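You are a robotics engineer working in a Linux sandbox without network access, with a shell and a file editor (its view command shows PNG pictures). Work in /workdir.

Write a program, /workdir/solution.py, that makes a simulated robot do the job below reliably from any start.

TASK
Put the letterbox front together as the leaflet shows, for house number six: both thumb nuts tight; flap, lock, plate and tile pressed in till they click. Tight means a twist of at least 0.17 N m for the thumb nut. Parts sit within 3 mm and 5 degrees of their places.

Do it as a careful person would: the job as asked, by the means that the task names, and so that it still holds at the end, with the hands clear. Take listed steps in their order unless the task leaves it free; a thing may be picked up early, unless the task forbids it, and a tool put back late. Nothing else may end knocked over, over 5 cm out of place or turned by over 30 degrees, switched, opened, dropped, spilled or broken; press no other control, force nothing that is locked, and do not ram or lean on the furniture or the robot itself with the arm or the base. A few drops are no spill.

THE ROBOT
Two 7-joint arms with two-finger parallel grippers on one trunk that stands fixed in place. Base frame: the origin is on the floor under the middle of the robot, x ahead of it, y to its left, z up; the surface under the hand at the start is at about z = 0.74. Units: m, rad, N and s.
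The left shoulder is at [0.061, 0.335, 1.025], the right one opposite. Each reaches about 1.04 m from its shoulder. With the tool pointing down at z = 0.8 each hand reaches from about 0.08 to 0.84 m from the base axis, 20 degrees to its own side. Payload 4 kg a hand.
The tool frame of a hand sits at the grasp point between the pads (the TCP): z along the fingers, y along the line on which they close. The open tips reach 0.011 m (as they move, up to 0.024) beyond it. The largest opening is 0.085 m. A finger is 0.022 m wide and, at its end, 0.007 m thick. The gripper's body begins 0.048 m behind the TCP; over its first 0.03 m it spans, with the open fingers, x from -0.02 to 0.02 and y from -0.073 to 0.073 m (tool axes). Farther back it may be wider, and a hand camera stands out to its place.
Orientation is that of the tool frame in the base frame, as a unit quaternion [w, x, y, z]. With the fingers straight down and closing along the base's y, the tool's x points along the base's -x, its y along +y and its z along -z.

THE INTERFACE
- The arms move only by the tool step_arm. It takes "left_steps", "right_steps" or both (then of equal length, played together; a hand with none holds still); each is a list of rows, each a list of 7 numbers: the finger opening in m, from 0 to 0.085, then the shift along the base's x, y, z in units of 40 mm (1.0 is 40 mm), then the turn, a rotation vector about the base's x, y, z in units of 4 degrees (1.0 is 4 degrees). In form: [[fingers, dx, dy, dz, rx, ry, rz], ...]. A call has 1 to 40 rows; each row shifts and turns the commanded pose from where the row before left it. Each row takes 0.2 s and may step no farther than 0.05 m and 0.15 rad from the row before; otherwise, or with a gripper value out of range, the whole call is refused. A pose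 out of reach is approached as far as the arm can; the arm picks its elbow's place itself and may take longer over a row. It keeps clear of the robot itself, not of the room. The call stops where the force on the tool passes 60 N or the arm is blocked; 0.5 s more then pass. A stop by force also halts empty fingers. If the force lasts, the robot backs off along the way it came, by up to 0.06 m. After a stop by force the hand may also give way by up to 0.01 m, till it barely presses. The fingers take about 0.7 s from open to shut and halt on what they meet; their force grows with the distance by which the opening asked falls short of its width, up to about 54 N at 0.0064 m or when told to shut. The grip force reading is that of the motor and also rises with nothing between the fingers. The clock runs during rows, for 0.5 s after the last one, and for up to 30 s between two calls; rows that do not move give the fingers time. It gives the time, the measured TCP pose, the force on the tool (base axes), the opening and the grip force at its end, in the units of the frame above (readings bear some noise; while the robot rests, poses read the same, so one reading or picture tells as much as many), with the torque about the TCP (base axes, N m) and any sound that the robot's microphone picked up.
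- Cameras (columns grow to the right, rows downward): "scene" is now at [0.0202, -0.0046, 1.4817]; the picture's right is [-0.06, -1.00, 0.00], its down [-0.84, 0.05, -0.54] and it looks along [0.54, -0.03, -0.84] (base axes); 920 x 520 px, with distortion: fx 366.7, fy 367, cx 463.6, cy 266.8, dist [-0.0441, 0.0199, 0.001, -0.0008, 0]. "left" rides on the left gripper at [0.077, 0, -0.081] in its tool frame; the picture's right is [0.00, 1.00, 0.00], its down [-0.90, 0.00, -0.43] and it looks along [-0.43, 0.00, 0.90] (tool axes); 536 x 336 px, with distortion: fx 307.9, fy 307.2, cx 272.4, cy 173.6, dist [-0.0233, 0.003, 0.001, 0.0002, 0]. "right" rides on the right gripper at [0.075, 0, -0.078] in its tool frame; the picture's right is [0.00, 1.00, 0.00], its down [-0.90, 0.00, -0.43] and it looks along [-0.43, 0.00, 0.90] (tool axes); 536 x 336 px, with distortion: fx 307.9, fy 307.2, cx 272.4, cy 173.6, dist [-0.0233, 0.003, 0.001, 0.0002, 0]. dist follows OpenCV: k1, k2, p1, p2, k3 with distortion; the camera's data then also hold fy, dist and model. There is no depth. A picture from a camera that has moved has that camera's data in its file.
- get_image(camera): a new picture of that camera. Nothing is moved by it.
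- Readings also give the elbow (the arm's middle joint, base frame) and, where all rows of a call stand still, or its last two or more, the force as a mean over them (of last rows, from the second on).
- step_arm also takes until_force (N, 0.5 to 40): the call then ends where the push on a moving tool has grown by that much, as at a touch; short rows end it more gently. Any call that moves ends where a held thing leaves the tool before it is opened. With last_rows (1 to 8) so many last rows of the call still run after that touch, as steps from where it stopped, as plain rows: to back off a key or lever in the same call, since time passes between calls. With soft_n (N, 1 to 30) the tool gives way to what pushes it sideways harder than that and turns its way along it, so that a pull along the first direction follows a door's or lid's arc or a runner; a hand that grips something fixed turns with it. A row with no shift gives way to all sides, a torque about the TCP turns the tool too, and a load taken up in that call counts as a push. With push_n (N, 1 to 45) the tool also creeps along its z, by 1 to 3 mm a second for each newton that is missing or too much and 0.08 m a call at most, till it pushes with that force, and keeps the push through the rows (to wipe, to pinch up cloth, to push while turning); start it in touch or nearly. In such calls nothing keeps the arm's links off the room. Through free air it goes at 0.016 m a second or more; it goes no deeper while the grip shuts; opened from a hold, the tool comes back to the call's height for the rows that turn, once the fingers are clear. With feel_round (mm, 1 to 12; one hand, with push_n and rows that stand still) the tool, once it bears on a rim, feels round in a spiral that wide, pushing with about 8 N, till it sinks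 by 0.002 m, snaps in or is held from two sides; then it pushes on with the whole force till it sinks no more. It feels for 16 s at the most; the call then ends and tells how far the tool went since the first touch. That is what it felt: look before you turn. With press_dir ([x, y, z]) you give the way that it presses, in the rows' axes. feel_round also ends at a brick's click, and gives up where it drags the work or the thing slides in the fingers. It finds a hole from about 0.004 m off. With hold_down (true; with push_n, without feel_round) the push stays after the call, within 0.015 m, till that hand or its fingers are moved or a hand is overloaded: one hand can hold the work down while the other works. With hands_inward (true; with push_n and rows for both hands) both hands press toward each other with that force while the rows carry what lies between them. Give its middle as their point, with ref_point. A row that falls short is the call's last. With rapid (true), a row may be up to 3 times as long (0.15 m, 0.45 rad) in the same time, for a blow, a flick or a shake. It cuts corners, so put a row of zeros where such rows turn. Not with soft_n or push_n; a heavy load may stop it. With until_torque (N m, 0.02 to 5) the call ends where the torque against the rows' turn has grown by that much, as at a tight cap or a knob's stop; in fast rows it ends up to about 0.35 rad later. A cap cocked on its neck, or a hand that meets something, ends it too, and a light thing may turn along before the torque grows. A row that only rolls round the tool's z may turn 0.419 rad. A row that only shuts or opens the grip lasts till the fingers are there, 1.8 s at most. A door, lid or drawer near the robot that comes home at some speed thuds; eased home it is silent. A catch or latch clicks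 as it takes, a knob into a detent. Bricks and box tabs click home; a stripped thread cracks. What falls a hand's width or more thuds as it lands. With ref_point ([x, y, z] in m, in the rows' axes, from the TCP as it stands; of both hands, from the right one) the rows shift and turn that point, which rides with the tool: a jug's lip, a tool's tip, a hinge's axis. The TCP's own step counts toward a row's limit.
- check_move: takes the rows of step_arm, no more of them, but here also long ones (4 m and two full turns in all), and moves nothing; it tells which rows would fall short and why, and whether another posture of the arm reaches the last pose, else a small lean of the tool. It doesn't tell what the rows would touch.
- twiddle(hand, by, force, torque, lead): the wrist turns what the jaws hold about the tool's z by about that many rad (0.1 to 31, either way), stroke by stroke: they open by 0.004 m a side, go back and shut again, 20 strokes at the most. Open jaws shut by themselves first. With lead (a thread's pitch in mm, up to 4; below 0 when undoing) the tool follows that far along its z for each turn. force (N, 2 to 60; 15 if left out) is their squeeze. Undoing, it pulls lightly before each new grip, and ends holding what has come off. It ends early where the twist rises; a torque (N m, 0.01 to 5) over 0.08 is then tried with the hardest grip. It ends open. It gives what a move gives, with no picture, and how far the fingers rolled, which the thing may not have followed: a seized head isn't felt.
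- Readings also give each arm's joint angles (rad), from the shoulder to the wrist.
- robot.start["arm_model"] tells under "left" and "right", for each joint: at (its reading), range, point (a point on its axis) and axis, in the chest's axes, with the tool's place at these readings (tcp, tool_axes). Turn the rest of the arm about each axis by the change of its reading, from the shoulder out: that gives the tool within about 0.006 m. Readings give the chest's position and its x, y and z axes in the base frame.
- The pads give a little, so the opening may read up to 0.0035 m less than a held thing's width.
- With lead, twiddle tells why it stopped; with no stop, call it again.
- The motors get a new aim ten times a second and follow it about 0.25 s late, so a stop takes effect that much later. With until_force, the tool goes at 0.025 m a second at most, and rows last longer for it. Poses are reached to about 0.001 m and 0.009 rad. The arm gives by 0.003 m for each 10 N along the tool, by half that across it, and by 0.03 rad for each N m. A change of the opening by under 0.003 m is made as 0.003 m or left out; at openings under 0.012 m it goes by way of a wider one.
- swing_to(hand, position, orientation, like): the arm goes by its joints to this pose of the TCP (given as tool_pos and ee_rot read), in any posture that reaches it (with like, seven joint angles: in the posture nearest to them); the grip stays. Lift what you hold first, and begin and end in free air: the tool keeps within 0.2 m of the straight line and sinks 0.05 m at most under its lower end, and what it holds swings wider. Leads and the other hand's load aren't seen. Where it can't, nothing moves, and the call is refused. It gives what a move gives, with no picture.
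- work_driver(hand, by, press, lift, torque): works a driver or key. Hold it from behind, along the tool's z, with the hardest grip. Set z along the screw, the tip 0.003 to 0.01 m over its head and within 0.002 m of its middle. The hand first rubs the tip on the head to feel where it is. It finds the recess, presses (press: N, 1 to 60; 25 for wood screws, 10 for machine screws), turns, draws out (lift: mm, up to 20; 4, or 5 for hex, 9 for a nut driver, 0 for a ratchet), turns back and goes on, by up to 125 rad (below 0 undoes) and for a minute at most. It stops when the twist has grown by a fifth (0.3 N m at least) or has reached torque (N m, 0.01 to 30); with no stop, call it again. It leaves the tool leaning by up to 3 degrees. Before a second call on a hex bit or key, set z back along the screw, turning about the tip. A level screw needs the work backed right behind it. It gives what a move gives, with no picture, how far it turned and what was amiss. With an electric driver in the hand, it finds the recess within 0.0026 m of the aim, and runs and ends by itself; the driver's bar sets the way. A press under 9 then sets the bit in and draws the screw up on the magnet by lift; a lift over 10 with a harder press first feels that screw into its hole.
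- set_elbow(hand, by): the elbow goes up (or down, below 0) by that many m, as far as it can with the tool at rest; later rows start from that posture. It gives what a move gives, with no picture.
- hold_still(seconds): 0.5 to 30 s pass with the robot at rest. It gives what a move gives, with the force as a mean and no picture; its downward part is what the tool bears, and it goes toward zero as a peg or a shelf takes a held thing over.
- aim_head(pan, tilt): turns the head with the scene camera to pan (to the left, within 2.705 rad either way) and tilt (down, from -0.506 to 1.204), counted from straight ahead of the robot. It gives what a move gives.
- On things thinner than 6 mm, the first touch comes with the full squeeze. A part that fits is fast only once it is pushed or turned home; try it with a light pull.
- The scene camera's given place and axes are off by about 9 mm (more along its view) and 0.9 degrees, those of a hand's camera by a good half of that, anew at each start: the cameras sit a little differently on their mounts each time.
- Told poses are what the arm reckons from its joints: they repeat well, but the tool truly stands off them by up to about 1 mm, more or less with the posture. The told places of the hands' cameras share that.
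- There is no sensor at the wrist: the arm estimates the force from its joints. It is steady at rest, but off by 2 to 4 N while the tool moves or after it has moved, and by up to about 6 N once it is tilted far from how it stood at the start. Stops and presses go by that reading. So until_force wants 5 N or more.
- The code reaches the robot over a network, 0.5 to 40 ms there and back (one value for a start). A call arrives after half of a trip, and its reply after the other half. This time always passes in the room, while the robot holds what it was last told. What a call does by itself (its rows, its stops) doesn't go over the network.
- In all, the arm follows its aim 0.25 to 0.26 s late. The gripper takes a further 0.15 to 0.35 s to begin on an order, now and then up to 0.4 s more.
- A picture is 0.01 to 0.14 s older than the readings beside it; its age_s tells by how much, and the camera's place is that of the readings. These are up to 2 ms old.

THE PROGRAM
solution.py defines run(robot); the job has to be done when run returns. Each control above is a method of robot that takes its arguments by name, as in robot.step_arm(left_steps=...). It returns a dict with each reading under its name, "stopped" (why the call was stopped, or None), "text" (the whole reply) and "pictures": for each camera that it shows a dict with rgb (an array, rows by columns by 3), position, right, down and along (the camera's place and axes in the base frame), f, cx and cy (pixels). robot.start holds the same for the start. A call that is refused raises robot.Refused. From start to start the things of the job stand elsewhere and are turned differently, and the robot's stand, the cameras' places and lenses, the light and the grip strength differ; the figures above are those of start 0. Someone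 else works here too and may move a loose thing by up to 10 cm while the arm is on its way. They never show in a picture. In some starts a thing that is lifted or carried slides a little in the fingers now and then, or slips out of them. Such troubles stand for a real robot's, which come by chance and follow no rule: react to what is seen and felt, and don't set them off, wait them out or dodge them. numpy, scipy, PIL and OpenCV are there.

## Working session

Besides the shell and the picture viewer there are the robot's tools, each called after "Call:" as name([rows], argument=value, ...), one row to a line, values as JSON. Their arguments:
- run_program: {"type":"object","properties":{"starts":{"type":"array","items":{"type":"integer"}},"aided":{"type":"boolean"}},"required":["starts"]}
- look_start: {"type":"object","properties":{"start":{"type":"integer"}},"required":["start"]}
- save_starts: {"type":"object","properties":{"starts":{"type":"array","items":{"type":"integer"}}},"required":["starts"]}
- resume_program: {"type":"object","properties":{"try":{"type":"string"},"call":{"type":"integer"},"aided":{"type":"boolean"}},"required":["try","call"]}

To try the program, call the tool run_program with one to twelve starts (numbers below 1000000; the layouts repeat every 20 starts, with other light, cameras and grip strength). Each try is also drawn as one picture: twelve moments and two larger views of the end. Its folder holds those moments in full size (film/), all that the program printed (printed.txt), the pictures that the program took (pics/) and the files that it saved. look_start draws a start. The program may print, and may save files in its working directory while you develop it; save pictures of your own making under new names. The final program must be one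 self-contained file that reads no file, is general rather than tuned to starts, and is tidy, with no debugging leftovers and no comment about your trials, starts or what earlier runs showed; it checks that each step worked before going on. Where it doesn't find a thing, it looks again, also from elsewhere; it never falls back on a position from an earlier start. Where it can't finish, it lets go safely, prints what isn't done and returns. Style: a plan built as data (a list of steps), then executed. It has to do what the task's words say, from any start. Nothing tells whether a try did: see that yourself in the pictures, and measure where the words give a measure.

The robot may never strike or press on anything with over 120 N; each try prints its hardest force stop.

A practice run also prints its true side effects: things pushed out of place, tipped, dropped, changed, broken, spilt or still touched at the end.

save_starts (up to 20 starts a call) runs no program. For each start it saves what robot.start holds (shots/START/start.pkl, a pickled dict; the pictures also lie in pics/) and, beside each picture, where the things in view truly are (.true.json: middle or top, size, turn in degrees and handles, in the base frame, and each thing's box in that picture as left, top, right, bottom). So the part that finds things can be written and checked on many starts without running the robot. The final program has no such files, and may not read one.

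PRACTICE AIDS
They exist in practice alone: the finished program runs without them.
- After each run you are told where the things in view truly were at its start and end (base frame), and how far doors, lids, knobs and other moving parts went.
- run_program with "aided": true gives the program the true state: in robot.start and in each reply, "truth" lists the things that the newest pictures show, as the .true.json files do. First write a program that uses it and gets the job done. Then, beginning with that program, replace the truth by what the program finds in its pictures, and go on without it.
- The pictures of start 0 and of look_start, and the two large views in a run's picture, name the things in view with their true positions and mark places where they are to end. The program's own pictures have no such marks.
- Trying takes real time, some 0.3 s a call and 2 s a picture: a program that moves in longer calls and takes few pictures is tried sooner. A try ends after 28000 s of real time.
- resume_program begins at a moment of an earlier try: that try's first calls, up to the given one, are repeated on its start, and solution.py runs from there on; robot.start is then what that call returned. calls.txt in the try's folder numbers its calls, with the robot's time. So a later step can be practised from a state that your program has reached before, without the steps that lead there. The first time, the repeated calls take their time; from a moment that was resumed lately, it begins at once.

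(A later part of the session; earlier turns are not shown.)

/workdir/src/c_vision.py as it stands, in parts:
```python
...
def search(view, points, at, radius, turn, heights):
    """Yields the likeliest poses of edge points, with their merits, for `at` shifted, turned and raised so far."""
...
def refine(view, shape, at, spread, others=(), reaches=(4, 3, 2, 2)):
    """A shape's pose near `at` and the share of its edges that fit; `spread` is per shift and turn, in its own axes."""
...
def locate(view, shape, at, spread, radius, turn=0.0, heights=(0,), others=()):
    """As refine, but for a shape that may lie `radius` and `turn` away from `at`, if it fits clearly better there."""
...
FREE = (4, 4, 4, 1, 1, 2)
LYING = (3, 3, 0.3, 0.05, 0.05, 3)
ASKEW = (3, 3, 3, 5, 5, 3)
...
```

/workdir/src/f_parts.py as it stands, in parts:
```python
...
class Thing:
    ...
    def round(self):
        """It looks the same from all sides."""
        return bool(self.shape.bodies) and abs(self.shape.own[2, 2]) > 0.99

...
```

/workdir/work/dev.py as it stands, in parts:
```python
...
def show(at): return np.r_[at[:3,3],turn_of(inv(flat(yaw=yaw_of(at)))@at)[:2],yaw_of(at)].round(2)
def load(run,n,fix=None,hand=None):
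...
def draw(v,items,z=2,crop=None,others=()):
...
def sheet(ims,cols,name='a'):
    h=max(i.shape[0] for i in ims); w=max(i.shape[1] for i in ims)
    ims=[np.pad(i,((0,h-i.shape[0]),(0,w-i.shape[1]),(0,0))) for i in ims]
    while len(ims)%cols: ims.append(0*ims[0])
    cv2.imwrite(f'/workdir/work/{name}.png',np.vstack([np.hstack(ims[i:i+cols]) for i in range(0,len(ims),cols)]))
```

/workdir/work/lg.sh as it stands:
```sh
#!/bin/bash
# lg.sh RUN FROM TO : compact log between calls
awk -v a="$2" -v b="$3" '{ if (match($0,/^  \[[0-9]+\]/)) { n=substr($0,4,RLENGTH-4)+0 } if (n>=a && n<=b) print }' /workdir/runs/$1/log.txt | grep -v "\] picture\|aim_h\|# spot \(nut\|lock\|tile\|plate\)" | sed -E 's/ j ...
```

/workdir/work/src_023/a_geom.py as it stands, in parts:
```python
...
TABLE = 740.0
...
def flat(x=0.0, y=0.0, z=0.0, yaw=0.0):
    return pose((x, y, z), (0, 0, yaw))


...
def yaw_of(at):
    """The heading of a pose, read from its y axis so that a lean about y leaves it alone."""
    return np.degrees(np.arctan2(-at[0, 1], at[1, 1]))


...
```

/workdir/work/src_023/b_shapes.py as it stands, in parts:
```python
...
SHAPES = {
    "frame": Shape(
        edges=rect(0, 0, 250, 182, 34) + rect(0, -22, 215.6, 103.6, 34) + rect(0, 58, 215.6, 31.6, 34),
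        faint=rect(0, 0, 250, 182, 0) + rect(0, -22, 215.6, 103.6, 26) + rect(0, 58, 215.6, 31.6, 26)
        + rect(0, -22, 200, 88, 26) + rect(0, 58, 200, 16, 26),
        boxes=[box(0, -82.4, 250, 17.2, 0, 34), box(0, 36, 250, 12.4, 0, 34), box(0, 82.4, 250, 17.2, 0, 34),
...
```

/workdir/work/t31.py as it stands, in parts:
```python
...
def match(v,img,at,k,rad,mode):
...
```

View /workdir/work/a.png

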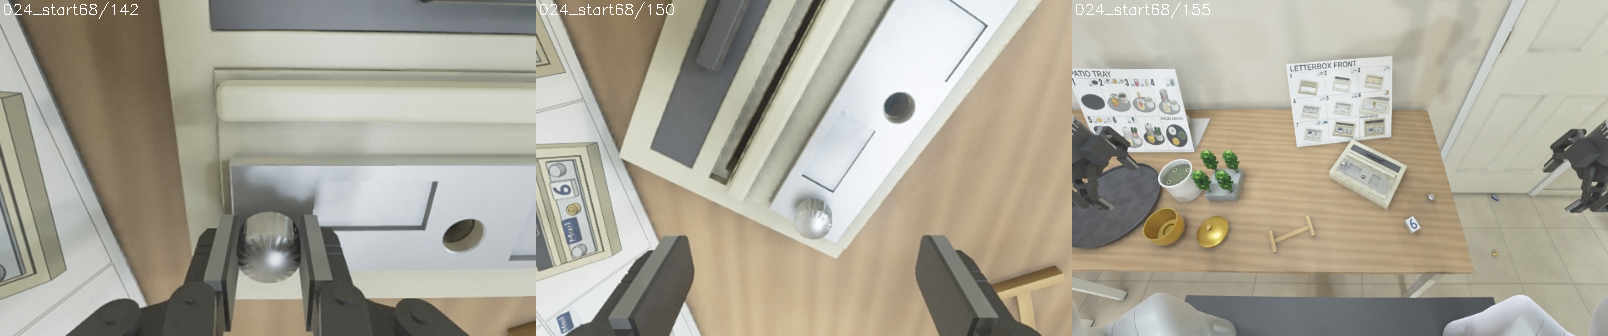

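```bash
cd /workdir; cp solution.py work/sol_keep.py; grep -h "twidd [lr]" runs/024_*/log.txt | sed -E "s/\{[^}]*\}//; s/F \[[^]]*\]//" | cut -c1-190 | head -48
cat > solution.py <<'E'
import numpy as np
def rep(r):
    t={x['name'][:14]+str(i):(np.round(np.array(x['centre'])*1000).tolist(),x['yaw'],x['tilt']) for i,x in enumerate(r.get('truth') or []) if x['name'].startswith(('letterbox f','letterbox h','thumb'))}
    print(r['time_s'],r['left_tool_pos'],r['left_joint angles'],r['left_ft_force'],r['left_ft_torque'],[l for l in r['text'].splitlines() if l.startswith(('heard','stopped','fingers','strokes'))],t)
def run(robot):
    rep(robot.start)
    rep(robot.twiddle(hand='left',by=20.0,force=20,torque=0.28,lead=1.0))
    rep(robot.get_image(camera='left'))
E
```

```text
  [148] 326.1 twidd r  [503.9 68.9 814.9 -0.8 -0.3 37.3]  w 37.1 j [1.0 0.9 0.6 1.2 -0.5 1.1 -2.9] ['fingers rolled: 15.01', 'strokes: 6']
  [149] 398.9 twidd r  [503.8 68.2 813.4 0.3 0.1 37.0]  w 37.1 j [1.0 1.0 0.6 1.2 -0.5 1.1 -2.9] ['fingers rolled: 15.708', 'strokes: 6']
  [150] 450.4 twidd r  [504.1 67.2 813.1 -0.2 0.1 -140.5]  w 36.3 j [0.6 0.9 -0.2 1.2 0.1 1.0 -0.1] ['fingers rolled: 7.069', 'strokes: 5', 'stopped: the twist at the wrist rose to the torqu
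  [182] 556.6 twidd r  [493.1 -103.8 814.2 0.7 -0.1 -2.9]  w 37.8 j [1.0 0.8 0.8 1.7 -0.7 1.0 -3.0] ['fingers rolled: 16.232', 'strokes: 6']
  [183] 616.4 twidd r  [493.7 -103.7 814.0 0.2 -0.2 -3.0]  w 37.8 j [1.0 0.8 0.9 1.7 -0.7 1.0 -3.0] ['fingers rolled: 12.566', 'strokes: 5']
  [184] 671.3 twidd r  [494.0 -103.0 813.9 0.2 -0.3 63.5]  w 37.1 j [0.8 0.7 0.6 1.7 -0.5 0.9 -2.1] ['fingers rolled: 8.587', 'strokes: 5', 'stopped: the twist at the wrist rose to the torqu
  [153] 347.4 twidd r  [496.3 -129.7 812.9 0.3 0.0 -0.7]  w 36.0 j [0.9 0.8 0.8 1.7 -0.7 0.9 -3.0] ['fingers rolled: 15.359', 'strokes: 6']
  [154] 406.5 twidd r  [496.4 -129.9 812.6 -0.3 -0.3 -1.0]  w 36.4 j [1.0 0.8 0.9 1.7 -0.7 0.9 -3.0] ['fingers rolled: 12.566', 'strokes: 5']
  [155] 469.8 twidd r  [496.4 -130.2 811.9 -0.3 0.5 146.7]  w 36.4 j [0.6 0.7 0.2 1.7 -0.2 0.7 -0.9] ['fingers rolled: 9.652', 'strokes: 6', 'stopped: the twist at the wrist rose to the torq
  [187] 580.6 twidd r  [558.9 30.5 811.4 0.6 0.5 38.5]  w 36.0 j [0.8 1.0 0.5 1.1 -0.5 1.1 -2.8] ['fingers rolled: 14.137', 'strokes: 6']
  [188] 640.9 twidd r  [558.0 31.2 809.4 0.4 -0.1 38.1]  w 36.0 j [0.9 1.0 0.6 1.2 -0.5 1.1 -2.8] ['fingers rolled: 12.566', 'strokes: 5']
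  [189] 707.2 twidd r  [558.1 30.3 807.9 -0.2 -0.9 170.8]  w 36.0 j [0.6 1.0 0.0 1.1 -0.1 1.1 -0.7] ['fingers rolled: 10.996', 'strokes: 6', 'stopped: the twist at the wrist rose to the torq
  [177] 400.0 twidd l  [407.8 61.1 813.9 -0.5 -0.3 -70.9]  w 37.6 j [-0.0 1.0 -1.1 1.8 1.0 1.1 2.9] ['fingers rolled: 16.93', 'strokes: 6']
  [178] 459.3 twidd l  [408.2 61.5 812.9 -0.8 0.1 -71.2]  w 37.6 j [0.0 0.9 -1.1 1.8 1.0 1.0 2.9] ['fingers rolled: 12.566', 'strokes: 5']
  [179] 511.8 twidd l  [408.0 61.4 811.8 0.5 0.8 51.3]  w 37.6 j [0.3 0.7 -0.6 1.8 0.5 0.8 1.1] ['fingers rolled: 7.871', 'strokes: 5', 'stopped: the twist at the wrist rose to the torque as
  [214] 625.9 twidd l  [406.1 -110.9 813.1 -0.1 0.5 -71.3]  w 38.0 j [0.5 1.1 -1.0 1.4 0.9 1.2 2.9] ['fingers rolled: 16.93', 'strokes: 6']
  [215] 685.6 twidd l  [406.2 -111.7 811.7 0.7 0.4 -61.0]  w 38.0 j [0.5 1.0 -0.9 1.4 0.8 1.2 2.7] ['fingers rolled: 12.392', 'strokes: 5']
  [216] 738.2 twidd l  [406.8 -110.8 811.4 0.5 -1.1 27.2]  w 37.6 j [0.6 0.9 -0.5 1.4 0.5 1.0 1.4] ['fingers rolled: 8.762', 'strokes: 5', 'stopped: the twist at the wrist rose to the torque
  [157] 321.8 twidd r  [626.3 62.2 813.1 0.3 0.5 68.8]  w 37.3 j [0.7 1.2 0.2 0.6 -0.2 1.4 -2.5] ['fingers rolled: 16.057', 'strokes: 6']
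  [158] 382.2 twidd r  [626.0 61.9 811.6 0.3 0.0 48.5]  w 37.3 j [0.7 1.2 0.4 0.7 -0.3 1.4 -2.8] ['fingers rolled: 12.915', 'strokes: 5']
  [159] 435.6 twidd r  [626.3 62.5 809.2 0.0 -1.0 136.9]  w 37.3 j [0.6 1.2 0.1 0.7 -0.1 1.3 -1.3] ['fingers rolled: 8.762', 'strokes: 5', 'stopped: the twist at the wrist rose to the torque
  [191] 550.9 twidd r  [453.3 63.7 813.0 -0.5 -0.4 29.5]  w 36.4 j [1.1 0.9 0.7 1.4 -0.6 1.0 -3.0] ['fingers rolled: 16.755', 'strokes: 6']
  [192] 610.3 twidd r  [453.9 63.4 811.3 -0.3 0.3 29.1]  w 37.3 j [1.2 0.9 0.7 1.4 -0.6 1.0 -3.0] ['fingers rolled: 12.566', 'strokes: 5']
  [193] 663.5 twidd r  [454.2 64.7 809.4 0.6 0.7 126.6]  w 37.3 j [0.9 0.8 0.3 1.4 -0.2 0.9 -1.5] ['fingers rolled: 8.308', 'strokes: 5', 'stopped: the twist at the wrist rose to the torque 
  [242] 577.8 twidd l  [440.8 154.3 813.6 -0.2 0.6 -60.1]  w 36.3 j [-0.2 0.9 -1.1 1.9 1.0 1.0 2.9] ['fingers rolled: 16.755', 'strokes: 6']
  [243] 637.1 twidd l  [440.2 155.4 812.8 0.6 0.6 -60.3]  w 36.3 j [-0.2 0.9 -1.1 1.9 1.0 1.0 2.9] ['fingers rolled: 12.566', 'strokes: 5']
  [244] 691.0 twidd l  [440.1 154.6 811.8 0.2 -1.1 40.6]  w 36.3 j [0.0 0.7 -0.6 1.9 0.6 0.7 1.4] ['fingers rolled: 8.325', 'strokes: 5', 'stopped: the twist at the wrist rose to the torque 
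  [277] 796.5 twidd r  [439.4 -16.6 812.1 0.6 0.5 9.6]  w 35.9 j [1.2 0.8 0.8 1.7 -0.7 1.0 -3.1] ['fingers rolled: 15.01', 'strokes: 6']
  [278] 855.7 twidd r  [440.2 -17.1 810.8 0.8 -0.1 8.9]  w 35.9 j [1.2 0.8 0.8 1.7 -0.7 0.9 -3.1] ['fingers rolled: 12.566', 'strokes: 5']
  [279] 920.0 twidd r  [439.0 -17.0 808.6 -0.7 0.1 -164.4]  w 35.9 j [0.6 0.7 -0.1 1.7 0.0 0.8 -0.4] ['fingers rolled: 9.931', 'strokes: 6', 'stopped: the twist at the wrist rose to the torq
  [159] 334.1 twidd r  [403.6 173.1 812.2 0.3 0.7 51.7]  w 36.0 j [1.2 1.0 0.5 1.2 -0.5 1.1 -2.9] ['fingers rolled: 14.835', 'strokes: 6']
  [160] 393.8 twidd r  [404.1 174.2 810.0 0.3 0.1 51.3]  w 36.0 j [1.2 1.0 0.5 1.2 -0.5 1.1 -2.9] ['fingers rolled: 12.566', 'strokes: 5']
  [161] 469.8 twidd r  [404.8 172.9 808.8 -0.3 -0.5 -103.3]  w 36.0 j [0.8 1.0 -0.3 1.1 0.3 1.1 0.2] ['fingers rolled: 9.687', 'strokes: 7', 'stopped: the twist at the wrist rose to the torq
  [193] 573.3 twidd r  [408.7 0.6 812.1 0.6 -0.1 21.7]  w 36.0 j [1.2 0.8 0.7 1.7 -0.7 0.9 -3.0] ['fingers rolled: 15.359', 'strokes: 6']
  [194] 633.5 twidd r  [408.6 1.1 810.0 -0.1 -0.3 11.2]  w 36.0 j [1.3 0.8 0.9 1.7 -0.7 0.9 -3.1] ['fingers rolled: 12.741', 'strokes: 5']
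  [195] 696.8 twidd r  [408.6 1.0 808.6 0.1 0.6 168.8]  w 36.0 j [0.8 0.7 0.1 1.7 -0.1 0.7 -0.9] ['fingers rolled: 9.477', 'strokes: 6', 'stopped: the twist at the wrist rose to the torque a
  [160] 356.7 twidd l  [370.9 39.0 811.8 0.4 -0.4 -81.0]  w 37.2 j [0.1 0.9 -1.1 1.9 1.0 1.0 2.9] ['fingers rolled: 17.104', 'strokes: 6']
  [161] 416.5 twidd l  [371.3 39.0 810.5 -0.5 -0.6 -80.9]  w 36.0 j [0.1 0.9 -1.1 1.9 1.0 1.0 2.9] ['fingers rolled: 12.566', 'strokes: 5']
  [162] 468.9 twidd l  [370.9 39.0 809.2 -0.3 0.8 38.3]  w 36.0 j [0.3 0.7 -0.6 1.9 0.6 0.7 1.2] ['fingers rolled: 8.29', 'strokes: 5', 'stopped: the twist at the wrist rose to the torque as
  [217] 625.5 twidd l  [368.4 -132.2 812.6 0.4 0.0 -70.7]  w 37.6 j [0.5 1.0 -1.0 1.4 0.9 1.2 2.8] ['fingers rolled: 16.93', 'strokes: 6']
  [218] 685.8 twidd l  [368.5 -132.7 811.6 -0.2 -0.6 -71.0]  w 36.8 j [0.5 1.0 -0.9 1.4 0.9 1.1 2.8] ['fingers rolled: 12.566', 'strokes: 5']
  [219] 739.3 twidd l  [369.8 -130.9 811.2 -0.3 0.1 35.3]  w 37.2 j [0.7 0.9 -0.5 1.4 0.5 1.0 1.2] ['fingers rolled: 8.308', 'strokes: 5', 'stopped: the twist at the wrist rose to the torque
  [143] 336.3 twidd l  [582.0 -16.6 813.2 0.8 0.1 -40.4]  w 37.6 j [0.3 1.1 -0.8 1.1 0.7 1.2 2.9] ['fingers rolled: 14.835', 'strokes: 6']
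  [144] 396.5 twidd l  [582.5 -16.7 810.3 0.3 -0.4 -40.1]  w 37.6 j [0.3 1.1 -0.7 1.1 0.7 1.2 2.9] ['fingers rolled: 12.566', 'strokes: 5']
  [145] 460.8 twidd l  [577.7 -9.2 816.7 0.5 -0.1 109.7]  w 37.6 j [0.5 1.0 -0.2 1.1 0.2 1.1 0.5] ['heard: thud, thud, thud, thud', 'fingers rolled: 9.652', 'strokes: 6', 'stopped: the twist
  [193] 551.9 twidd r  [492.7 -159.3 814.1 -0.7 -0.4 170.0]  w 5.6 j [0.3 0.7 -0.1 1.8 0.0 0.7 -0.6] ['fingers rolled: 2.793', 'strokes: 2', 'stopped: the grip shut on nothing']
  [294] 723.3 twidd r  [490.6 -156.9 814.1 -0.3 -0.5 171.1]  w 5.6 j [0.3 0.7 -0.1 1.8 0.1 0.7 -0.6] ['fingers rolled: 2.793', 'strokes: 2', 'stopped: the grip shut on nothing']
  [846] 1508.7 twidd l  [491.2 -163.4 818.3 0.3 -0.0 129.8]  w 28.4 j [0.7 1.1 -0.5 0.9 0.4 1.2 -0.2] ['fingers rolled: 3.491', 'strokes: 2', 'stopped: the grip shut on nothing']
```

Call:
resume_program(try="024_start68", call=144, aided=true)

```text
start 68: the program crashed; ended at 462 s after 2 calls; force stops 0; side effects: none; picture: runs/025_start68/film.png
truly, at the start (base frame, m): letterbox frame middle [0.493, -0.052, 0.757], turned -179.0 degrees; letterbox hatch middle [0.539, 0.249, 0.753], turned -91.0 degrees; face panel middle [0.341, 0.166, 0.756], turned -67.0 degrees; slot flap middle [0.285, -0.146, 0.75], turned -81.0 degrees; thumb nut middle [0.471, -0.338, 0.75], turned 4.0 degrees; thumb nut middle [0.262, -0.293, 0.75], turned -89.0 degrees; lock barrel middle [0.552, -0.245, 0.751], turned -159.0 degrees; mail plate middle [0.494, -0.228, 0.747], turned 88.0 degrees; number tile middle [0.372, -0.251, 0.747], turned -64.0 degrees; panel rest middle [0.341, 0.166, 0.746], turned -67.0 degrees; boxwood sprig middle [0.471, 0.4, 0.815], turned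 -90.0 degrees; boxwood sprig middle [0.551, 0.4, 0.815], turned -90.0 degrees; letterbox leaflet middle [0.778, -0.02, 0.873], turned -82.0 degrees
truly, at the end (base frame, m): letterbox frame middle [0.495, -0.049, 0.757], turned 179.0 degrees; letterbox hatch middle [0.495, -0.027, 0.779], turned 179.0 degrees; face panel middle [0.496, -0.015, 0.78], turned 179.0 degrees; slot flap middle [0.494, -0.107, 0.777], turned -1.0 degrees; thumb nut middle [0.471, -0.338, 0.75], turned 4.0 degrees; thumb nut middle [0.582, -0.016, 0.794], turned -74.0 degrees; lock barrel middle [0.552, -0.245, 0.751], turned -159.0 degrees; mail plate middle [0.494, -0.228, 0.747], turned 88.0 degrees; number tile middle [0.372, -0.251, 0.747], turned -64.0 degrees; letterbox leaflet middle [0.778, -0.02, 0.873], turned -82.0 degrees; panel rest middle [0.341, 0.166, 0.746], turned -67.0 degrees; boxwood sprig middle [0.551, 0.4, 0.815], turned -90.0 degrees; boxwood sprig middle [0.471, 0.4, 0.815], turned -90.0 degrees
396.5 [0.5824, -0.0165, 0.8104] [0.288, 1.087, -0.744, 1.066, 0.7, 1.213, 2.869] [0.8, -0.2, 0.4] [0.08, 0.16, -0.06] ['fingers rolled: 12.566', 'strokes: 5'] {'letterbox fram0': ([495.0, -49.0, 757.0], 179.0, 0), 'letterbox hatc1': ([496.0, -27.0, 779.0], 179.0, 0), 'thumb nut4': ([471.0, -338.0, 750.0], 4.0, 0), 'thumb nut5': ([582.0, -16.0, 796.0], 174.0, 0)}
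461.6 [0.5818, -0.0163, 0.8089] [0.525, 0.97, -0.138, 1.089, 0.138, 1.082, 0.36] [1.2, -1.6, -0.2] [0.2, 0.27, -0.17] ['fingers rolled: 10.542', 'strokes: 6', 'stopped: the twist at the wrist rose to the torque asked for'] {'letterbox fram0': ([495.0, -49.0, 757.0], 179.0, 0), 'letterbox hatc1': ([495.0, -27.0, 779.0], 179.0, 0), 'thumb nut4': ([471.0, -338.0, 750.0], 4.0, 0), 'thumb nut5': ([582.0, -16.0, 794.0], -74.0, 0)}
Traceback (most recent call last):
  File "solution.py", line 8, in run
    rep(robot.get_image(camera='left'))
    ~~~^^^^^^^^^^^^^^^^^^^^^^^^^^^^^^^^
  File "solution.py", line 4, in rep
    print(r['time_s'],r['left_tool_pos'],r['left_joint angles'],r['left_ft_force'],r['left_ft_torque'],[l for l in r['text'].splitlines() if l.startswith(('heard','stopped','fingers','strokes'))],t)
          ~^^^^^^^^^^
KeyError: 'time_s'
```

```bash
cd /workdir; cp work/sol_keep.py solution.py; python3 - <<'E'
import glob,re,numpy as np
rows=[]
for f in sorted(glob.glob('/workdir/runs/0[12]*_*/log.txt')):
    prev=None
    for l in open(f):
        m=re.match(r'\s*\[(\d+)\] [\d.]+ twidd (\w) \{[^}]*\} \[([^\]]*)\] F (\[[^\]]*\])',l)
        if not m: 
            if re.match(r'\s*\[\d+\]',l): prev=None
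            continue
        p=np.array(m.group(3).split(),float)
        if 'rose to' in l and prev is not None: rows.append((np.hypot(*(p-prev)[:2]),prev[2],p[2],f.split('/')[3],m.group(1),m.group(2),'heard' in l,re.search(r'rolled: [\d.]+',l).group(0)))
        prev=p
rows.sort(reverse=True)
print(len(rows))
for r in rows[:14]: print('%.1f %.1f %.1f'%r[:3],*r[3:])
a=np.array([r[:3] for r in rows])
for lo,hi in ((800,809.5),(809.5,810.5),(810.5,811.5),(811.5,813),(813,830)):
    s=a[(a[:,1]>=lo)&(a[:,1]<hi)]
    if len(s): print(lo,hi,len(s),np.median(s[:,0]).round(1),s[:,0].max().round(1))
E
```

```text
114
8.9 810.3 816.7 024_start68 145 l True rolled: 9.652
8.9 812.8 812.7 020_start50 177 r False rolled: 8.762
2.2 811.6 811.2 024_start67 219 l False rolled: 8.308
2.2 810.1 809.0 020_start57 182 r False rolled: 7.418
1.6 810.2 808.6 023_start56 335 l False rolled: 10.559
1.6 817.0 816.4 022_start42 376 l False rolled: 9.652
1.6 814.3 814.3 020_start53 197 r False rolled: 10.542
1.5 812.7 812.4 021_start51 219 r False rolled: 8.762
1.5 809.6 808.9 021_start47 316 r False rolled: 6.964
1.5 810.0 808.8 024_start65 161 r False rolled: 9.687
1.4 811.0 808.4 022_start43 468 l False rolled: 10.821
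1.3 811.3 809.4 024_start63 193 r False rolled: 8.308
1.3 811.9 811.5 020_start50 146 r False rolled: 6.964
1.3 812.2 812.1 022_start46 371 r False rolled: 10.105
800 809.5 20 0.6 1.1
809.5 810.5 30 0.6 8.9
810.5 811.5 20 0.6 1.4
811.5 813 36 0.8 8.9
813 830 8 0.8 1.6
```

```bash
cd /workdir; bash work/lg.sh 020_start50 172 184 260;  python3 - <<'E'
exec(open('/workdir/work/dev.py').read())
for f in sorted(glob.glob('runs/020_start50/p1[78]*.pkl')):
    n=int(f[-7:-4]); v=load('020_start50',n); print(n,[(x['name'][-5:],np.round(np.array(x['centre'])*1000).tolist(),x['yaw'],x['tilt']) for x in v.truth if x['name'].startswith(('letterbox f','letterbox h','thumb','face'))])
E
grep -n "stopped" runs/024_start63/log.txt | grep -v "touch\|twidd" | cut -c1-260
```

```text
[172] 490.2 r  [438.1 -114.2 824.1 -0.1 -0.2 -94.1] F [-0.9, -1.4, -1.0] w 24.1 
[173] 491.1 r  [438.1 -114.2 824.3 -0.1 -0.2 -94.1] F [-1.0, -1.4, -0.9] w 24.1 
[174] 492.8 r UF [437.5 -114.3 816.0 -0.1 -0.2 -94.1] F [-0.2, -0.5, 0.3] w 24.1 ["stopped in row 6 (right hand): touch
# landed 6.93 [0.3 -0.2 6.9 0.1 0.1 120.0]
[175] 557.7 twidd r {'by': 20.0, 'force': 20, 'torque': 0.28, 'lead': 1.0} [436.9 -113.5 814.6 0.2 0.3 -4.1] F [-0.8, -0.2, -0.3] w 37.1 ['fingers rolled: 17.279', 'strokes: 6']
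# twiddled ['fingers rolled: 17.279'] 31.60
[176] 617.2 twidd r {'by': 20.0, 'force': 20, 'torque': 0.28, 'lead': 1.0} [439.1 -122.5 812.8 0.1 -0.1 -4.2] F [-1.0, 0.6, -0.2] w 37.1 ['fingers rolled: 12.566', 'strokes: 5']
# twiddled ['fingers rolled: 12.566'] 29.80
[177] 671.2 twidd r {'by': 20.0, 'force': 20, 'torque': 0.28, 'lead': 1.0} [430.8 -125.7 812.7 -0.6 -0.3 62.1] F [-0.1, -1.0, -0.1] w 36.7 ['fingers rolled: 8.762', 'strokes: 5', 'stopped: the twist at the wrist rose to the torque asked for']
# twiddled ['fingers rolled: 8.762', 'stopped: the twist at the wrist rose to the torque asked for'] 29.70
[178] 672.0 r  [430.8 -125.7 812.7 -0.6 -0.3 62.1] F [-0.2, -1.1, -0.1] w 36.7 
[179] 673.3 r  [430.4 -125.7 858.0 -0.7 -0.4 62.1] F [-1.0, 0.5, 0.0] w 36.7 
# chose right 1.34 [(-90, 470, 51)]
[181] 677.2 r  [453.4 -145.1 893.1 -0.2 0.1 116.0] F [0.0, 0.6, -0.7] w 85.3 
# base panel [440.1 -29.0 775.0 -0.0 0.0 -94.0] 0.31
# FAILED right nut the frame is not where it was 
[183] 678.1 r  [453.4 -145.1 893.0 -0.2 0.1 116.0] F [0.1, 0.6, -0.7] w 85.3 
[184] 682.2 r  [299.7 -479.8 1080.0 0.2 -0.0 90.1] F [-1.5, 0.5, 0.0] w 85.3 
170 [('frame', [477.0, -30.0, 757.0], -94.0, 0), ('hatch', [456.0, -29.0, 779.0], -94.0, 0), ('panel', [443.0, -27.0, 780.0], -94.0, 0), ('b nut', [449.0, 58.0, 794.0], 12.0, 0), ('b nut', [438.0, -114.0, 812.0], -79.0, 0)]
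182 [('frame', [468.0, -41.0, 757.0], -92.0, 0), ('hatch', [446.0, -40.0, 779.0], -92.0, 0), ('panel', [434.0, -39.0, 780.0], -92.0, 0), ('b nut', [437.0, 46.0, 794.0], 14.0, 0), ('b nut', [431.0, -126.0, 794.0], -91.0, 0)]
187 [('frame', [468.0, -41.0, 757.0], -92.0, 0), ('hatch', [446.0, -40.0, 779.0], -92.0, 0), ('panel', [434.0, -39.0, 780.0], -92.0, 0), ('b nut', [437.0, 46.0, 794.0], 14.0, 0), ('b nut', [431.0, -126.0, 794.0], -91.0, 0)]
78:  [49] 116.9 step_ l {'until_force': 6} [540.2 -28.7 806.1 0.1 0.2 179.7] F [1.2, 0.5, 0.3] w 12.1 j [0.4 1.0 -0.6 1.2 0.6 1.1 -1.0] ["stopped in row 6 (left hand): the force on the tool changed by as much as was asked; the commanded pose now lies on the ro
138:  [94] 174.2 step_ l {'until_force': 6} [539.0 8.8 807.6 -0.2 0.2 -179.7] F [-0.6, -0.2, -1.6] w 12.8 j [0.3 0.9 -0.6 1.3 0.5 1.0 -1.0] ["stopped in row 5 (left hand): the force on the tool changed by as much as was asked; the commanded pose now lies on th
184:  [126] 219.4 step_ l {'until_force': 6} [538.9 63.3 795.9 -0.3 -0.0 179.9] F [-1.3, 1.0, -0.4] w 56.0 j [0.1 1.0 -0.7 1.4 0.7 1.0 -1.0] ["stopped in row 9 (left hand): the force on the tool changed by as much as was asked; the commanded pose now lies on t
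224:  [155] 258.8 step_ r {'until_force': 6} [626.4 63.5 816.0 0.3 -0.2 -91.0] F [0.2, 2.0, 0.6] w 24.5 j [0.4 1.3 -1.0 0.6 1.0 1.5 0.6] ["stopped in row 6 (right hand): the force on the tool changed by as much as was asked; the commanded pose now lies on the 
272:  [189] 486.8 step_ r {'until_force': 6} [453.5 64.1 814.8 -0.1 0.1 -90.3] F [1.0, 2.3, 0.8] w 24.5 j [0.3 1.0 -1.0 1.4 0.9 1.2 0.2] ["stopped in row 6 (right hand): the force on the tool changed by as much as was asked; the commanded pose now lies on the 
345:  [241] 738.0 step_ r {'until_force': 6} [525.3 79.8 819.1 -0.1 -41.7 -30.0] F [-2.6, 1.4, -1.2] w 22.3 j [0.7 1.1 -0.7 1.3 1.4 1.5 0.8] ["stopped in row 5 (right hand): the force on the tool changed by as much as was asked; the commanded pose now lies on 
377:  [266] 777.6 step_ r {'until_force': 6} [535.8 72.5 825.9 -0.1 -0.1 -90.4] F [0.9, 1.6, -0.3] w 0.0 j [0.3 1.1 -1.0 1.1 0.9 1.3 0.4] ["stopped in row 8 (right hand): the force on the tool changed by as much as was asked; the commanded pose now lies on the
385:  [274] 784.9 step_ r  [536.8 72.9 819.7 0.7 -0.2 -90.5] F [1.6, 2.2, 0.0] w 0.0 j [0.3 1.1 -0.9 1.1 0.9 1.3 0.4] ['heard: snap', 'stopped in row 2 (right hand): the force on the tool passed its limit at 60 N (the readings are from after the stop); the com
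463:  [328] 882.2 step_ r {'until_force': 6} [579.4 55.7 809.8 -0.1 0.1 179.7] F [-0.4, 1.6, 1.4] w 23.9 j [0.4 1.1 -0.7 0.9 0.6 1.3 -1.0] ["stopped in row 6 (right hand): the force on the tool changed by as much as was asked; the commanded pose now lies on th
517:  [368] 930.8 step_ r {'until_force': 6} [489.5 64.3 808.9 -0.2 7.8 179.8] F [-1.0, 1.2, 1.8] w 43.9 j [0.5 0.9 -0.6 1.4 0.7 0.9 -1.3] ["stopped in row 5 (right hand): the force on the tool changed by as much as was asked; the commanded pose now lies on th
```

```bash
cd /workdir; bash work/lg.sh 024_start68 149 175 200; bash work/lg.sh 024_start63 264 276 170; cat > work/t50.py <<'E'
exec(open('/workdir/work/dev.py').read())
ims=[]
for n in (158,161):
    v=load('024_start68',n); st=v.state
    fr,s=locate(v,SHAPES['frame'],st['frame'],LYING,36,6); fr=flat(*fr[:2,3],TABLE,yaw_of(fr))
    others=[(SHAPES[k],fr@at) for nm,(k,at) in st['fitted'].items() if nm!='panel']
    place=fr@st['fitted']['panel'][1]
    for spread,r,hs in ((FREE,8,(0,4)),(ASKEW,8,(0,4)),(ASKEW,14,(0,4,8))):
        at,s=locate(v,SHAPES['panel'],place,spread,r,3,hs,others); at2,s2=refine(v,SHAPES['panel'],at,spread,others); print(n,show(inv(place)@at),round(s,2),show(inv(place)@at2),round(s2,2))
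    ims.append(draw(v,[('frame',fr),('panel',at2)],z=1.5))
sheet(ims,2)
E
python3 work/t50.py
```

```text
[149] 465.9 l  [582.4 -50.9 893.5 -0.2 -0.0 89.8] F [0.9, 0.4, -1.5] w 85.2 
# base [496.5 -43.9 740.0 -0.0 -0.0 176.4] 0.13
# FAILED left nut the frame is not where it was 
[151] 466.7 l  [582.4 -50.9 893.6 -0.2 -0.0 89.8] F [0.9, 0.3, -1.5] w 85.2 
[152] 473.0 l  [299.3 480.1 1079.7 0.1 0.2 -90.2] F [1.3, -0.8, -0.5] w 85.2 
[153] 475.6 swing l  [300.0 480.0 1079.8 0.1 0.2 -90.2] F [0.4, 0.0, 1.4] w 85.2 
# spot frame [550.0 -102.0 740.0 0.0 0.0 -120.0] 0.75
# chose right 2.18 [(-80, 609, 70)]
[157] 484.5 r  [595.2 -137.2 930.4 -0.1 0.2 120.0] F [0.9, -0.3, 0.7] w 85.2 
# frame [571.1 -107.4 739.7 -0.0 -0.0 -120.2] 0.65
# chose right 1.51 [(-81, 602, 70)]
[160] 490.6 r  [588.4 -137.3 930.2 -0.1 0.2 120.0] F [2.2, 0.0, 0.6] w 85.2 
# frame [571.3 -107.2 739.7 -0.0 -0.0 -120.2] 0.65
# reseat [-0.9 -9.8 5.9 -0.4 -0.9 0.7] 0.52
# panel in frame [-1.8 -46.2 35.0 0.0 0.0 0.6]
# chose right 1.62 [(-88, 638, 71)]
[163] 493.4 r  [602.4 -46.4 892.9 0.2 -0.4 119.8] F [0.8, -1.1, 0.0] w 85.2 
# base [571.6 -107.2 740.0 0.0 -0.0 -120.2] 0.71
# confirm left nut [-0.2 -1.2 0.0 0.0 -0.0 0.0] 0.42 1.20 0.01 None
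# STEP right nut
[165] 498.6 r  [299.3 -479.6 1079.9 -0.1 -0.1 89.8] F [1.4, -0.6, 0.8] w 85.2 
[166] 499.3 swing r  [300.4 -479.7 1079.8 -0.1 -0.1 90.0] F [1.7, -1.2, 0.9] w 85.2 
# chose right 1.75 [(-56, 458, 46)]
[170] 503.8 r  [493.4 -365.4 864.2 -0.1 -0.1 119.9] F [0.2, -0.8, 0.5] w 85.2 
# sight nut [470.2 -337.7 740.0 -0.0 0.0 0.0] 0.94 24
# direct 4.23 False 0
# chose right 4.23 [(-60, 417, 32), (-60, 412, 28), (-51, 492, 49), (-51, 481, 42)]
[173] 506.9 r  [470.1 -338.1 794.0 0.1 0.3 120.2] F [1.2, -1.0, -0.1] w 38.4 
# sight nut [470.1 -337.0 740.0 -0.0 0.0 0.1] 0.62 8
[175] 507.9 r  [469.4 -336.6 788.2 -0.1 -0.1 120.2] F [0.9, -1.3, 0.5] w 38.4 
[264] 774.6 r  [535.1 72.7 841.1 -0.2 -0.2 -90.5] F [0.0, 2.8, 0.0] w 0.0 
[265] 775.5 r  [536.1 72.7 841.6 0.3 0.3 -90.0] F [-0.6, 3.1, -0.6] w 0.0 
[266] 777.6 r UF [535.8 72.5 825.9 -0.1 -0.1 -90.4] F [0.9, 1.6, -0.3] w 0.0 ["stopped in row 8 (right hand): touch
[267] 778.5 r  [535.9 72.5 825.8 0.2 0.0 -90.5] F [0.9, 0.3, 5.4] w 0.0 
[268] 779.4 r  [536.7 72.3 825.5 0.3 0.0 -90.5] F [1.5, -0.2, 7.8] w 0.0 
[269] 780.4 r  [537.0 72.4 825.1 0.3 0.0 -90.5] F [0.6, -1.0, 11.3] w 0.0 
[270] 781.2 r  [536.9 72.4 824.9 0.3 0.0 -90.5] F [0.0, -1.7, 14.1] w 0.0 
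[271] 782.1 r  [537.0 72.4 824.4 0.3 0.0 -90.5] F [-0.6, -2.4, 16.9] w 0.0 
[272] 783.1 r  [537.2 72.6 823.8 0.3 0.0 -90.5] F [-1.4, -3.3, 20.0] w 0.0 
[273] 784.0 r  [537.4 72.7 823.5 0.4 -0.1 -90.5] F [-2.1, -4.0, 22.9] w 0.0 
[274] 784.9 r  [536.8 72.9 819.7 0.7 -0.2 -90.5] F [1.6, 2.2, 0.0] w 0.0 ['heard: snap', 'stopped in row 2 (right hand): the force on the tool passed its limit at 60 N (t
# pushed -0.30 [1.6 2.2 0.0] -6.20 1
[275] 785.8 r  [536.3 72.7 819.7 -0.4 -0.2 -90.5] F [1.5, 2.5, -0.7] w 0.0 
[276] 787.1 r  [536.6 72.5 859.3 -0.4 -0.2 -90.5] F [0.1, 1.7, -1.1] w 0.0 
# chose right 1.68 [(47, 669, 75)]
158 [-0.93 -9.82  5.9  -0.4  -0.96  0.71] 0.52 [-0.98 -9.76  6.05 -0.48 -1.16  0.83] 0.53
158 [-0.98 -9.85  5.91 -0.54 -1.2   0.85] 0.52 [ -0.91 -11.25   6.61  -5.06  -0.52   0.57] 0.83
158 [ -0.92 -11.33   6.5   -5.11  -0.44   0.52] 0.83 [ -0.91 -11.27   6.59  -5.11  -0.47   0.54] 0.83
161 [-0.95 -9.85  5.93 -0.43 -0.94  0.7 ] 0.52 [-0.98 -9.81  6.07 -0.54 -1.16  0.82] 0.53
161 [-0.97 -9.9   5.91 -0.6  -1.19  0.84] 0.52 [ -0.94 -11.21   6.65  -5.01  -0.48   0.55] 0.82
161 [ -0.95 -11.28   6.54  -5.07  -0.44   0.52] 0.82 [ -0.95 -11.23   6.61  -5.07  -0.46   0.54] 0.82
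```

View /workdir/work/a.png

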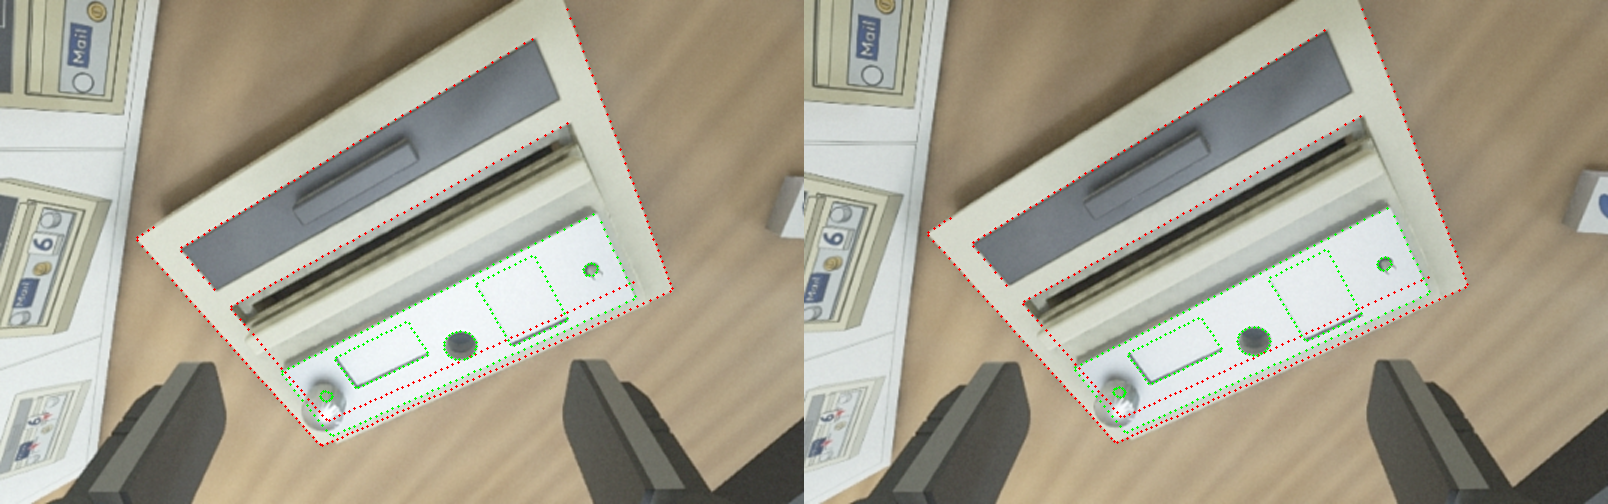

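```bash
cd /workdir; cat > work/t51.py <<'E'
exec(open('/workdir/work/dev.py').read())
import re
for d in sorted(glob.glob('/workdir/runs/02[234]_*')):
    L=open(d+'/log.txt').read().split('\n'); ns=[]
    for i,l in enumerate(L):
        if l.startswith('# reseat'):
            for k in range(i-1,i-4,-1):
                m=re.match(r'\s*\[(\d+)\] picture',L[k])
                if m: ns.append(int(m.group(1))); break
    r=os.path.basename(d)
    for n in ns[:4]:
        v=load(r,n); st=v.state
        if 'panel' not in st['fitted']: continue
        fr,s=locate(v,SHAPES['frame'],st['frame'],LYING,20,3); fr=flat(*fr[:2,3],TABLE,yaw_of(fr))
        others=[(SHAPES[k],fr@at) for nm,(k,at) in st['fitted'].items() if nm!='panel']
        place=fr@st['fitted']['panel'][1]
        at,s=locate(v,SHAPES['panel'],place,ASKEW,14,3,(0,4,8),others); at,s=refine(v,SHAPES['panel'],at,ASKEW,others)
        t=[x for x in v.truth if x['name']=='face panel'][0]
        print(r,n,show(inv(place)@at).round(1),round(s,2),'true',round(t['centre'][2]*1000),t['tilt'],flush=True)
E
timeout 560 python3 work/t51.py | cut -c1-120
```

```text
023_start50 154 [ 3.  -0.1  1.4  0.8 -0.1  0.2] 0.83 true 780 0
023_start50 211 [ 4.8  0.2  5.4  0.7 -1.8  0.2] 0.91 true 784 2
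023_start50 234 [ 0.9  0.5  1.1  0.6  0.  -0.6] 0.9 true 780 0
023_start50 312 [ 0.9  0.5  1.   0.7 -0.2 -0.5] 0.93 true 780 0
023_start51 146 [ 1.1  0.7  2.7  1.2 -0.5  0.3] 0.91 true 780 0
023_start51 200 [ 1.1  0.7  2.8  1.3 -0.6  0.3] 0.89 true 780 0
023_start51 277 [ 1.1  0.8  2.8  1.3 -0.6  0.3] 0.9 true 780 0
023_start51 365 [ 1.1  0.7  2.6  1.3 -0.5  0.2] 0.9 true 780 0
023_start52 146 [-0.2  0.1  0.4 -0.1 -0.3 -0. ] 0.93 true 780 0
023_start52 246 [-0.5  1.2  0.6 -0.2 -0.2 -0.3] 0.94 true 780 0
023_start52 429 [-1.3  0.4  0.4 -0.5 -0.3  0.2] 0.93 true 780 0
023_start52 455 [-2.3  0.5  1.   0.5 -0.2  0.4] 0.93 true 780 0
023_start53 172 [-0.6 -0.   1.4 -0.5 -0.2  0. ] 0.93 true 780 0
023_start53 281 [-0.5 -0.1  1.  -0.6 -0.1  0. ] 0.94 true 780 0
023_start53 379 [-0.5  0.1  1.1 -0.4  0.1 -0.6] 0.94 true 780 0
023_start53 423 [-0.9  0.2  1.4 -0.4 -0.1 -0.9] 0.95 true 780 0
023_start54 154 [ 0.3  0.1  1.   0.3 -0.3  0.2] 0.98 true 780 0
023_start54 250 [-0.2 -0.4  1.   0.4 -0.4  0.5] 0.99 true 780 0
023_start54 330 [-0.4  0.1  1.2  0.4 -0.5  0.8] 0.95 true 780 0
023_start54 353 [ 0.1 -0.2  1.2  0.8 -0.4  0.6] 0.97 true 780 0
023_start55 427 [ 0.7  0.   1.1  0.4 -0.6  0.2] 0.95 true 780 0
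023_start55 560 [-0.1  0.1  1.2  0.6  0.1  0.3] 0.91 true 780 0
023_start55 689 [ 0.2 -0.5  0.7  0.7 -0.4  0.5] 0.89 true 780 0
023_start55 720 [ 0.3 -0.4  1.4  0.5 -0.5  0.6] 0.95 true 780 0
023_start56 172 [-0.4 -0.   0.3 -0.8 -0.3 -0. ] 0.87 true 780 0
023_start56 268 [-0.6  0.1  0.2 -0.6 -0.3 -0.1] 0.92 true 780 0
023_start56 372 [ 0.6  1.7 -0.1 -0.6 -0.4 -0.1] 0.87 true 780 0
023_start56 395 [-0.7  1.2  1.4  0.2  0.1 -0.1] 0.9 true 780 0
023_start57 155 [-0.9  0.2  1.2 -0.4 -0.1 -0. ] 0.82 true 780 0
023_start57 194 [-0.8 -0.4  1.2 -0.1  0.   0.6] 0.84 true 780 0
023_start57 300 [-0.8 -0.4  1.2 -0.5  0.   0.7] 0.83 true 780 0
023_start57 507 [-0.8 -0.4  1.3 -0.   0.   0.6] 0.84 true 780 0
024_start60 192 [ 0.8  0.1  1.6  1.  -0.5  0.1] 0.81 true 780 0
024_start61 197 [1.4 0.3 1.6 0.5 0.4 0.3] 0.95 true 780 0
024_start62 227 [ 2.5 -0.   1.9 -0.5 -0.3  0.6] 0.93 true 780 0
024_start62 332 [-0.   1.2  3.   1.2  0.2 -0.4] 0.85 true 780 0
024_start63 201 [-0.9 -0.1  1.5  0.6  0.2 -0. ] 0.81 true 780 0
024_start63 301 [ 0.6  0.7 -0.4 -1.  -0.6 -0.2] 0.83 true 780 0
024_start64 218 [ 1.   0.3  1.3  0.2 -0.2  0.1] 0.84 true 780 0
024_start64 287 [ 0.7  1.4  1.4  0.6 -0.1  0.3] 0.92 true 780 0
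024_start65 203 [ 2.1  0.   1.3  0.1 -0.2  0.3] 0.97 true 780 0
024_start67 191 [-2.8 -0.5  1.4 -0.  -0.1  0.3] 0.98 true 780 0
024_start67 230 [-0.  -0.1  1.3 -0.3 -0.4 -0.3] 0.94 true 780 0
024_start68 161 [ -1.  -11.2   6.6  -5.1  -0.5   0.5] 0.82 true 785 5
024_start68 207 [ 1.4  3.1  7.2 -4.9 -0.4  0.1] 0.81 true 785 5
024_start68 214 [ 1.9  2.8  6.6 -4.6 -0.1 -0. ] 0.9 true 785 5
024_start68 221 [ 2.1  2.7  6.1 -4.9 -0.2  0. ] 0.89 true 785 5
024_start69 176 [-2.2 -0.6  1.1 -0.3  0.   0.6] 0.9 true 780 0
024_start69 211 [ 0.2 -0.5  2.4 -0.   0.4 -0.5] 0.94 true 780 0
024_start70 201 [ 0.6  1.4  1.4  0.5 -0.4  0.6] 0.92 true 780 0
024_start70 237 [ 0.1  0.7  1.3  0.5 -0.3  0.2] 0.95 true 780 0
024_start70 272 [ 0.1  0.6  1.2  0.4 -0.3  0.2] 0.93 true 780 0
024_start70 300 [ 0.2  0.7  1.3  0.5 -0.3  0.2] 0.92 true 780 0
```

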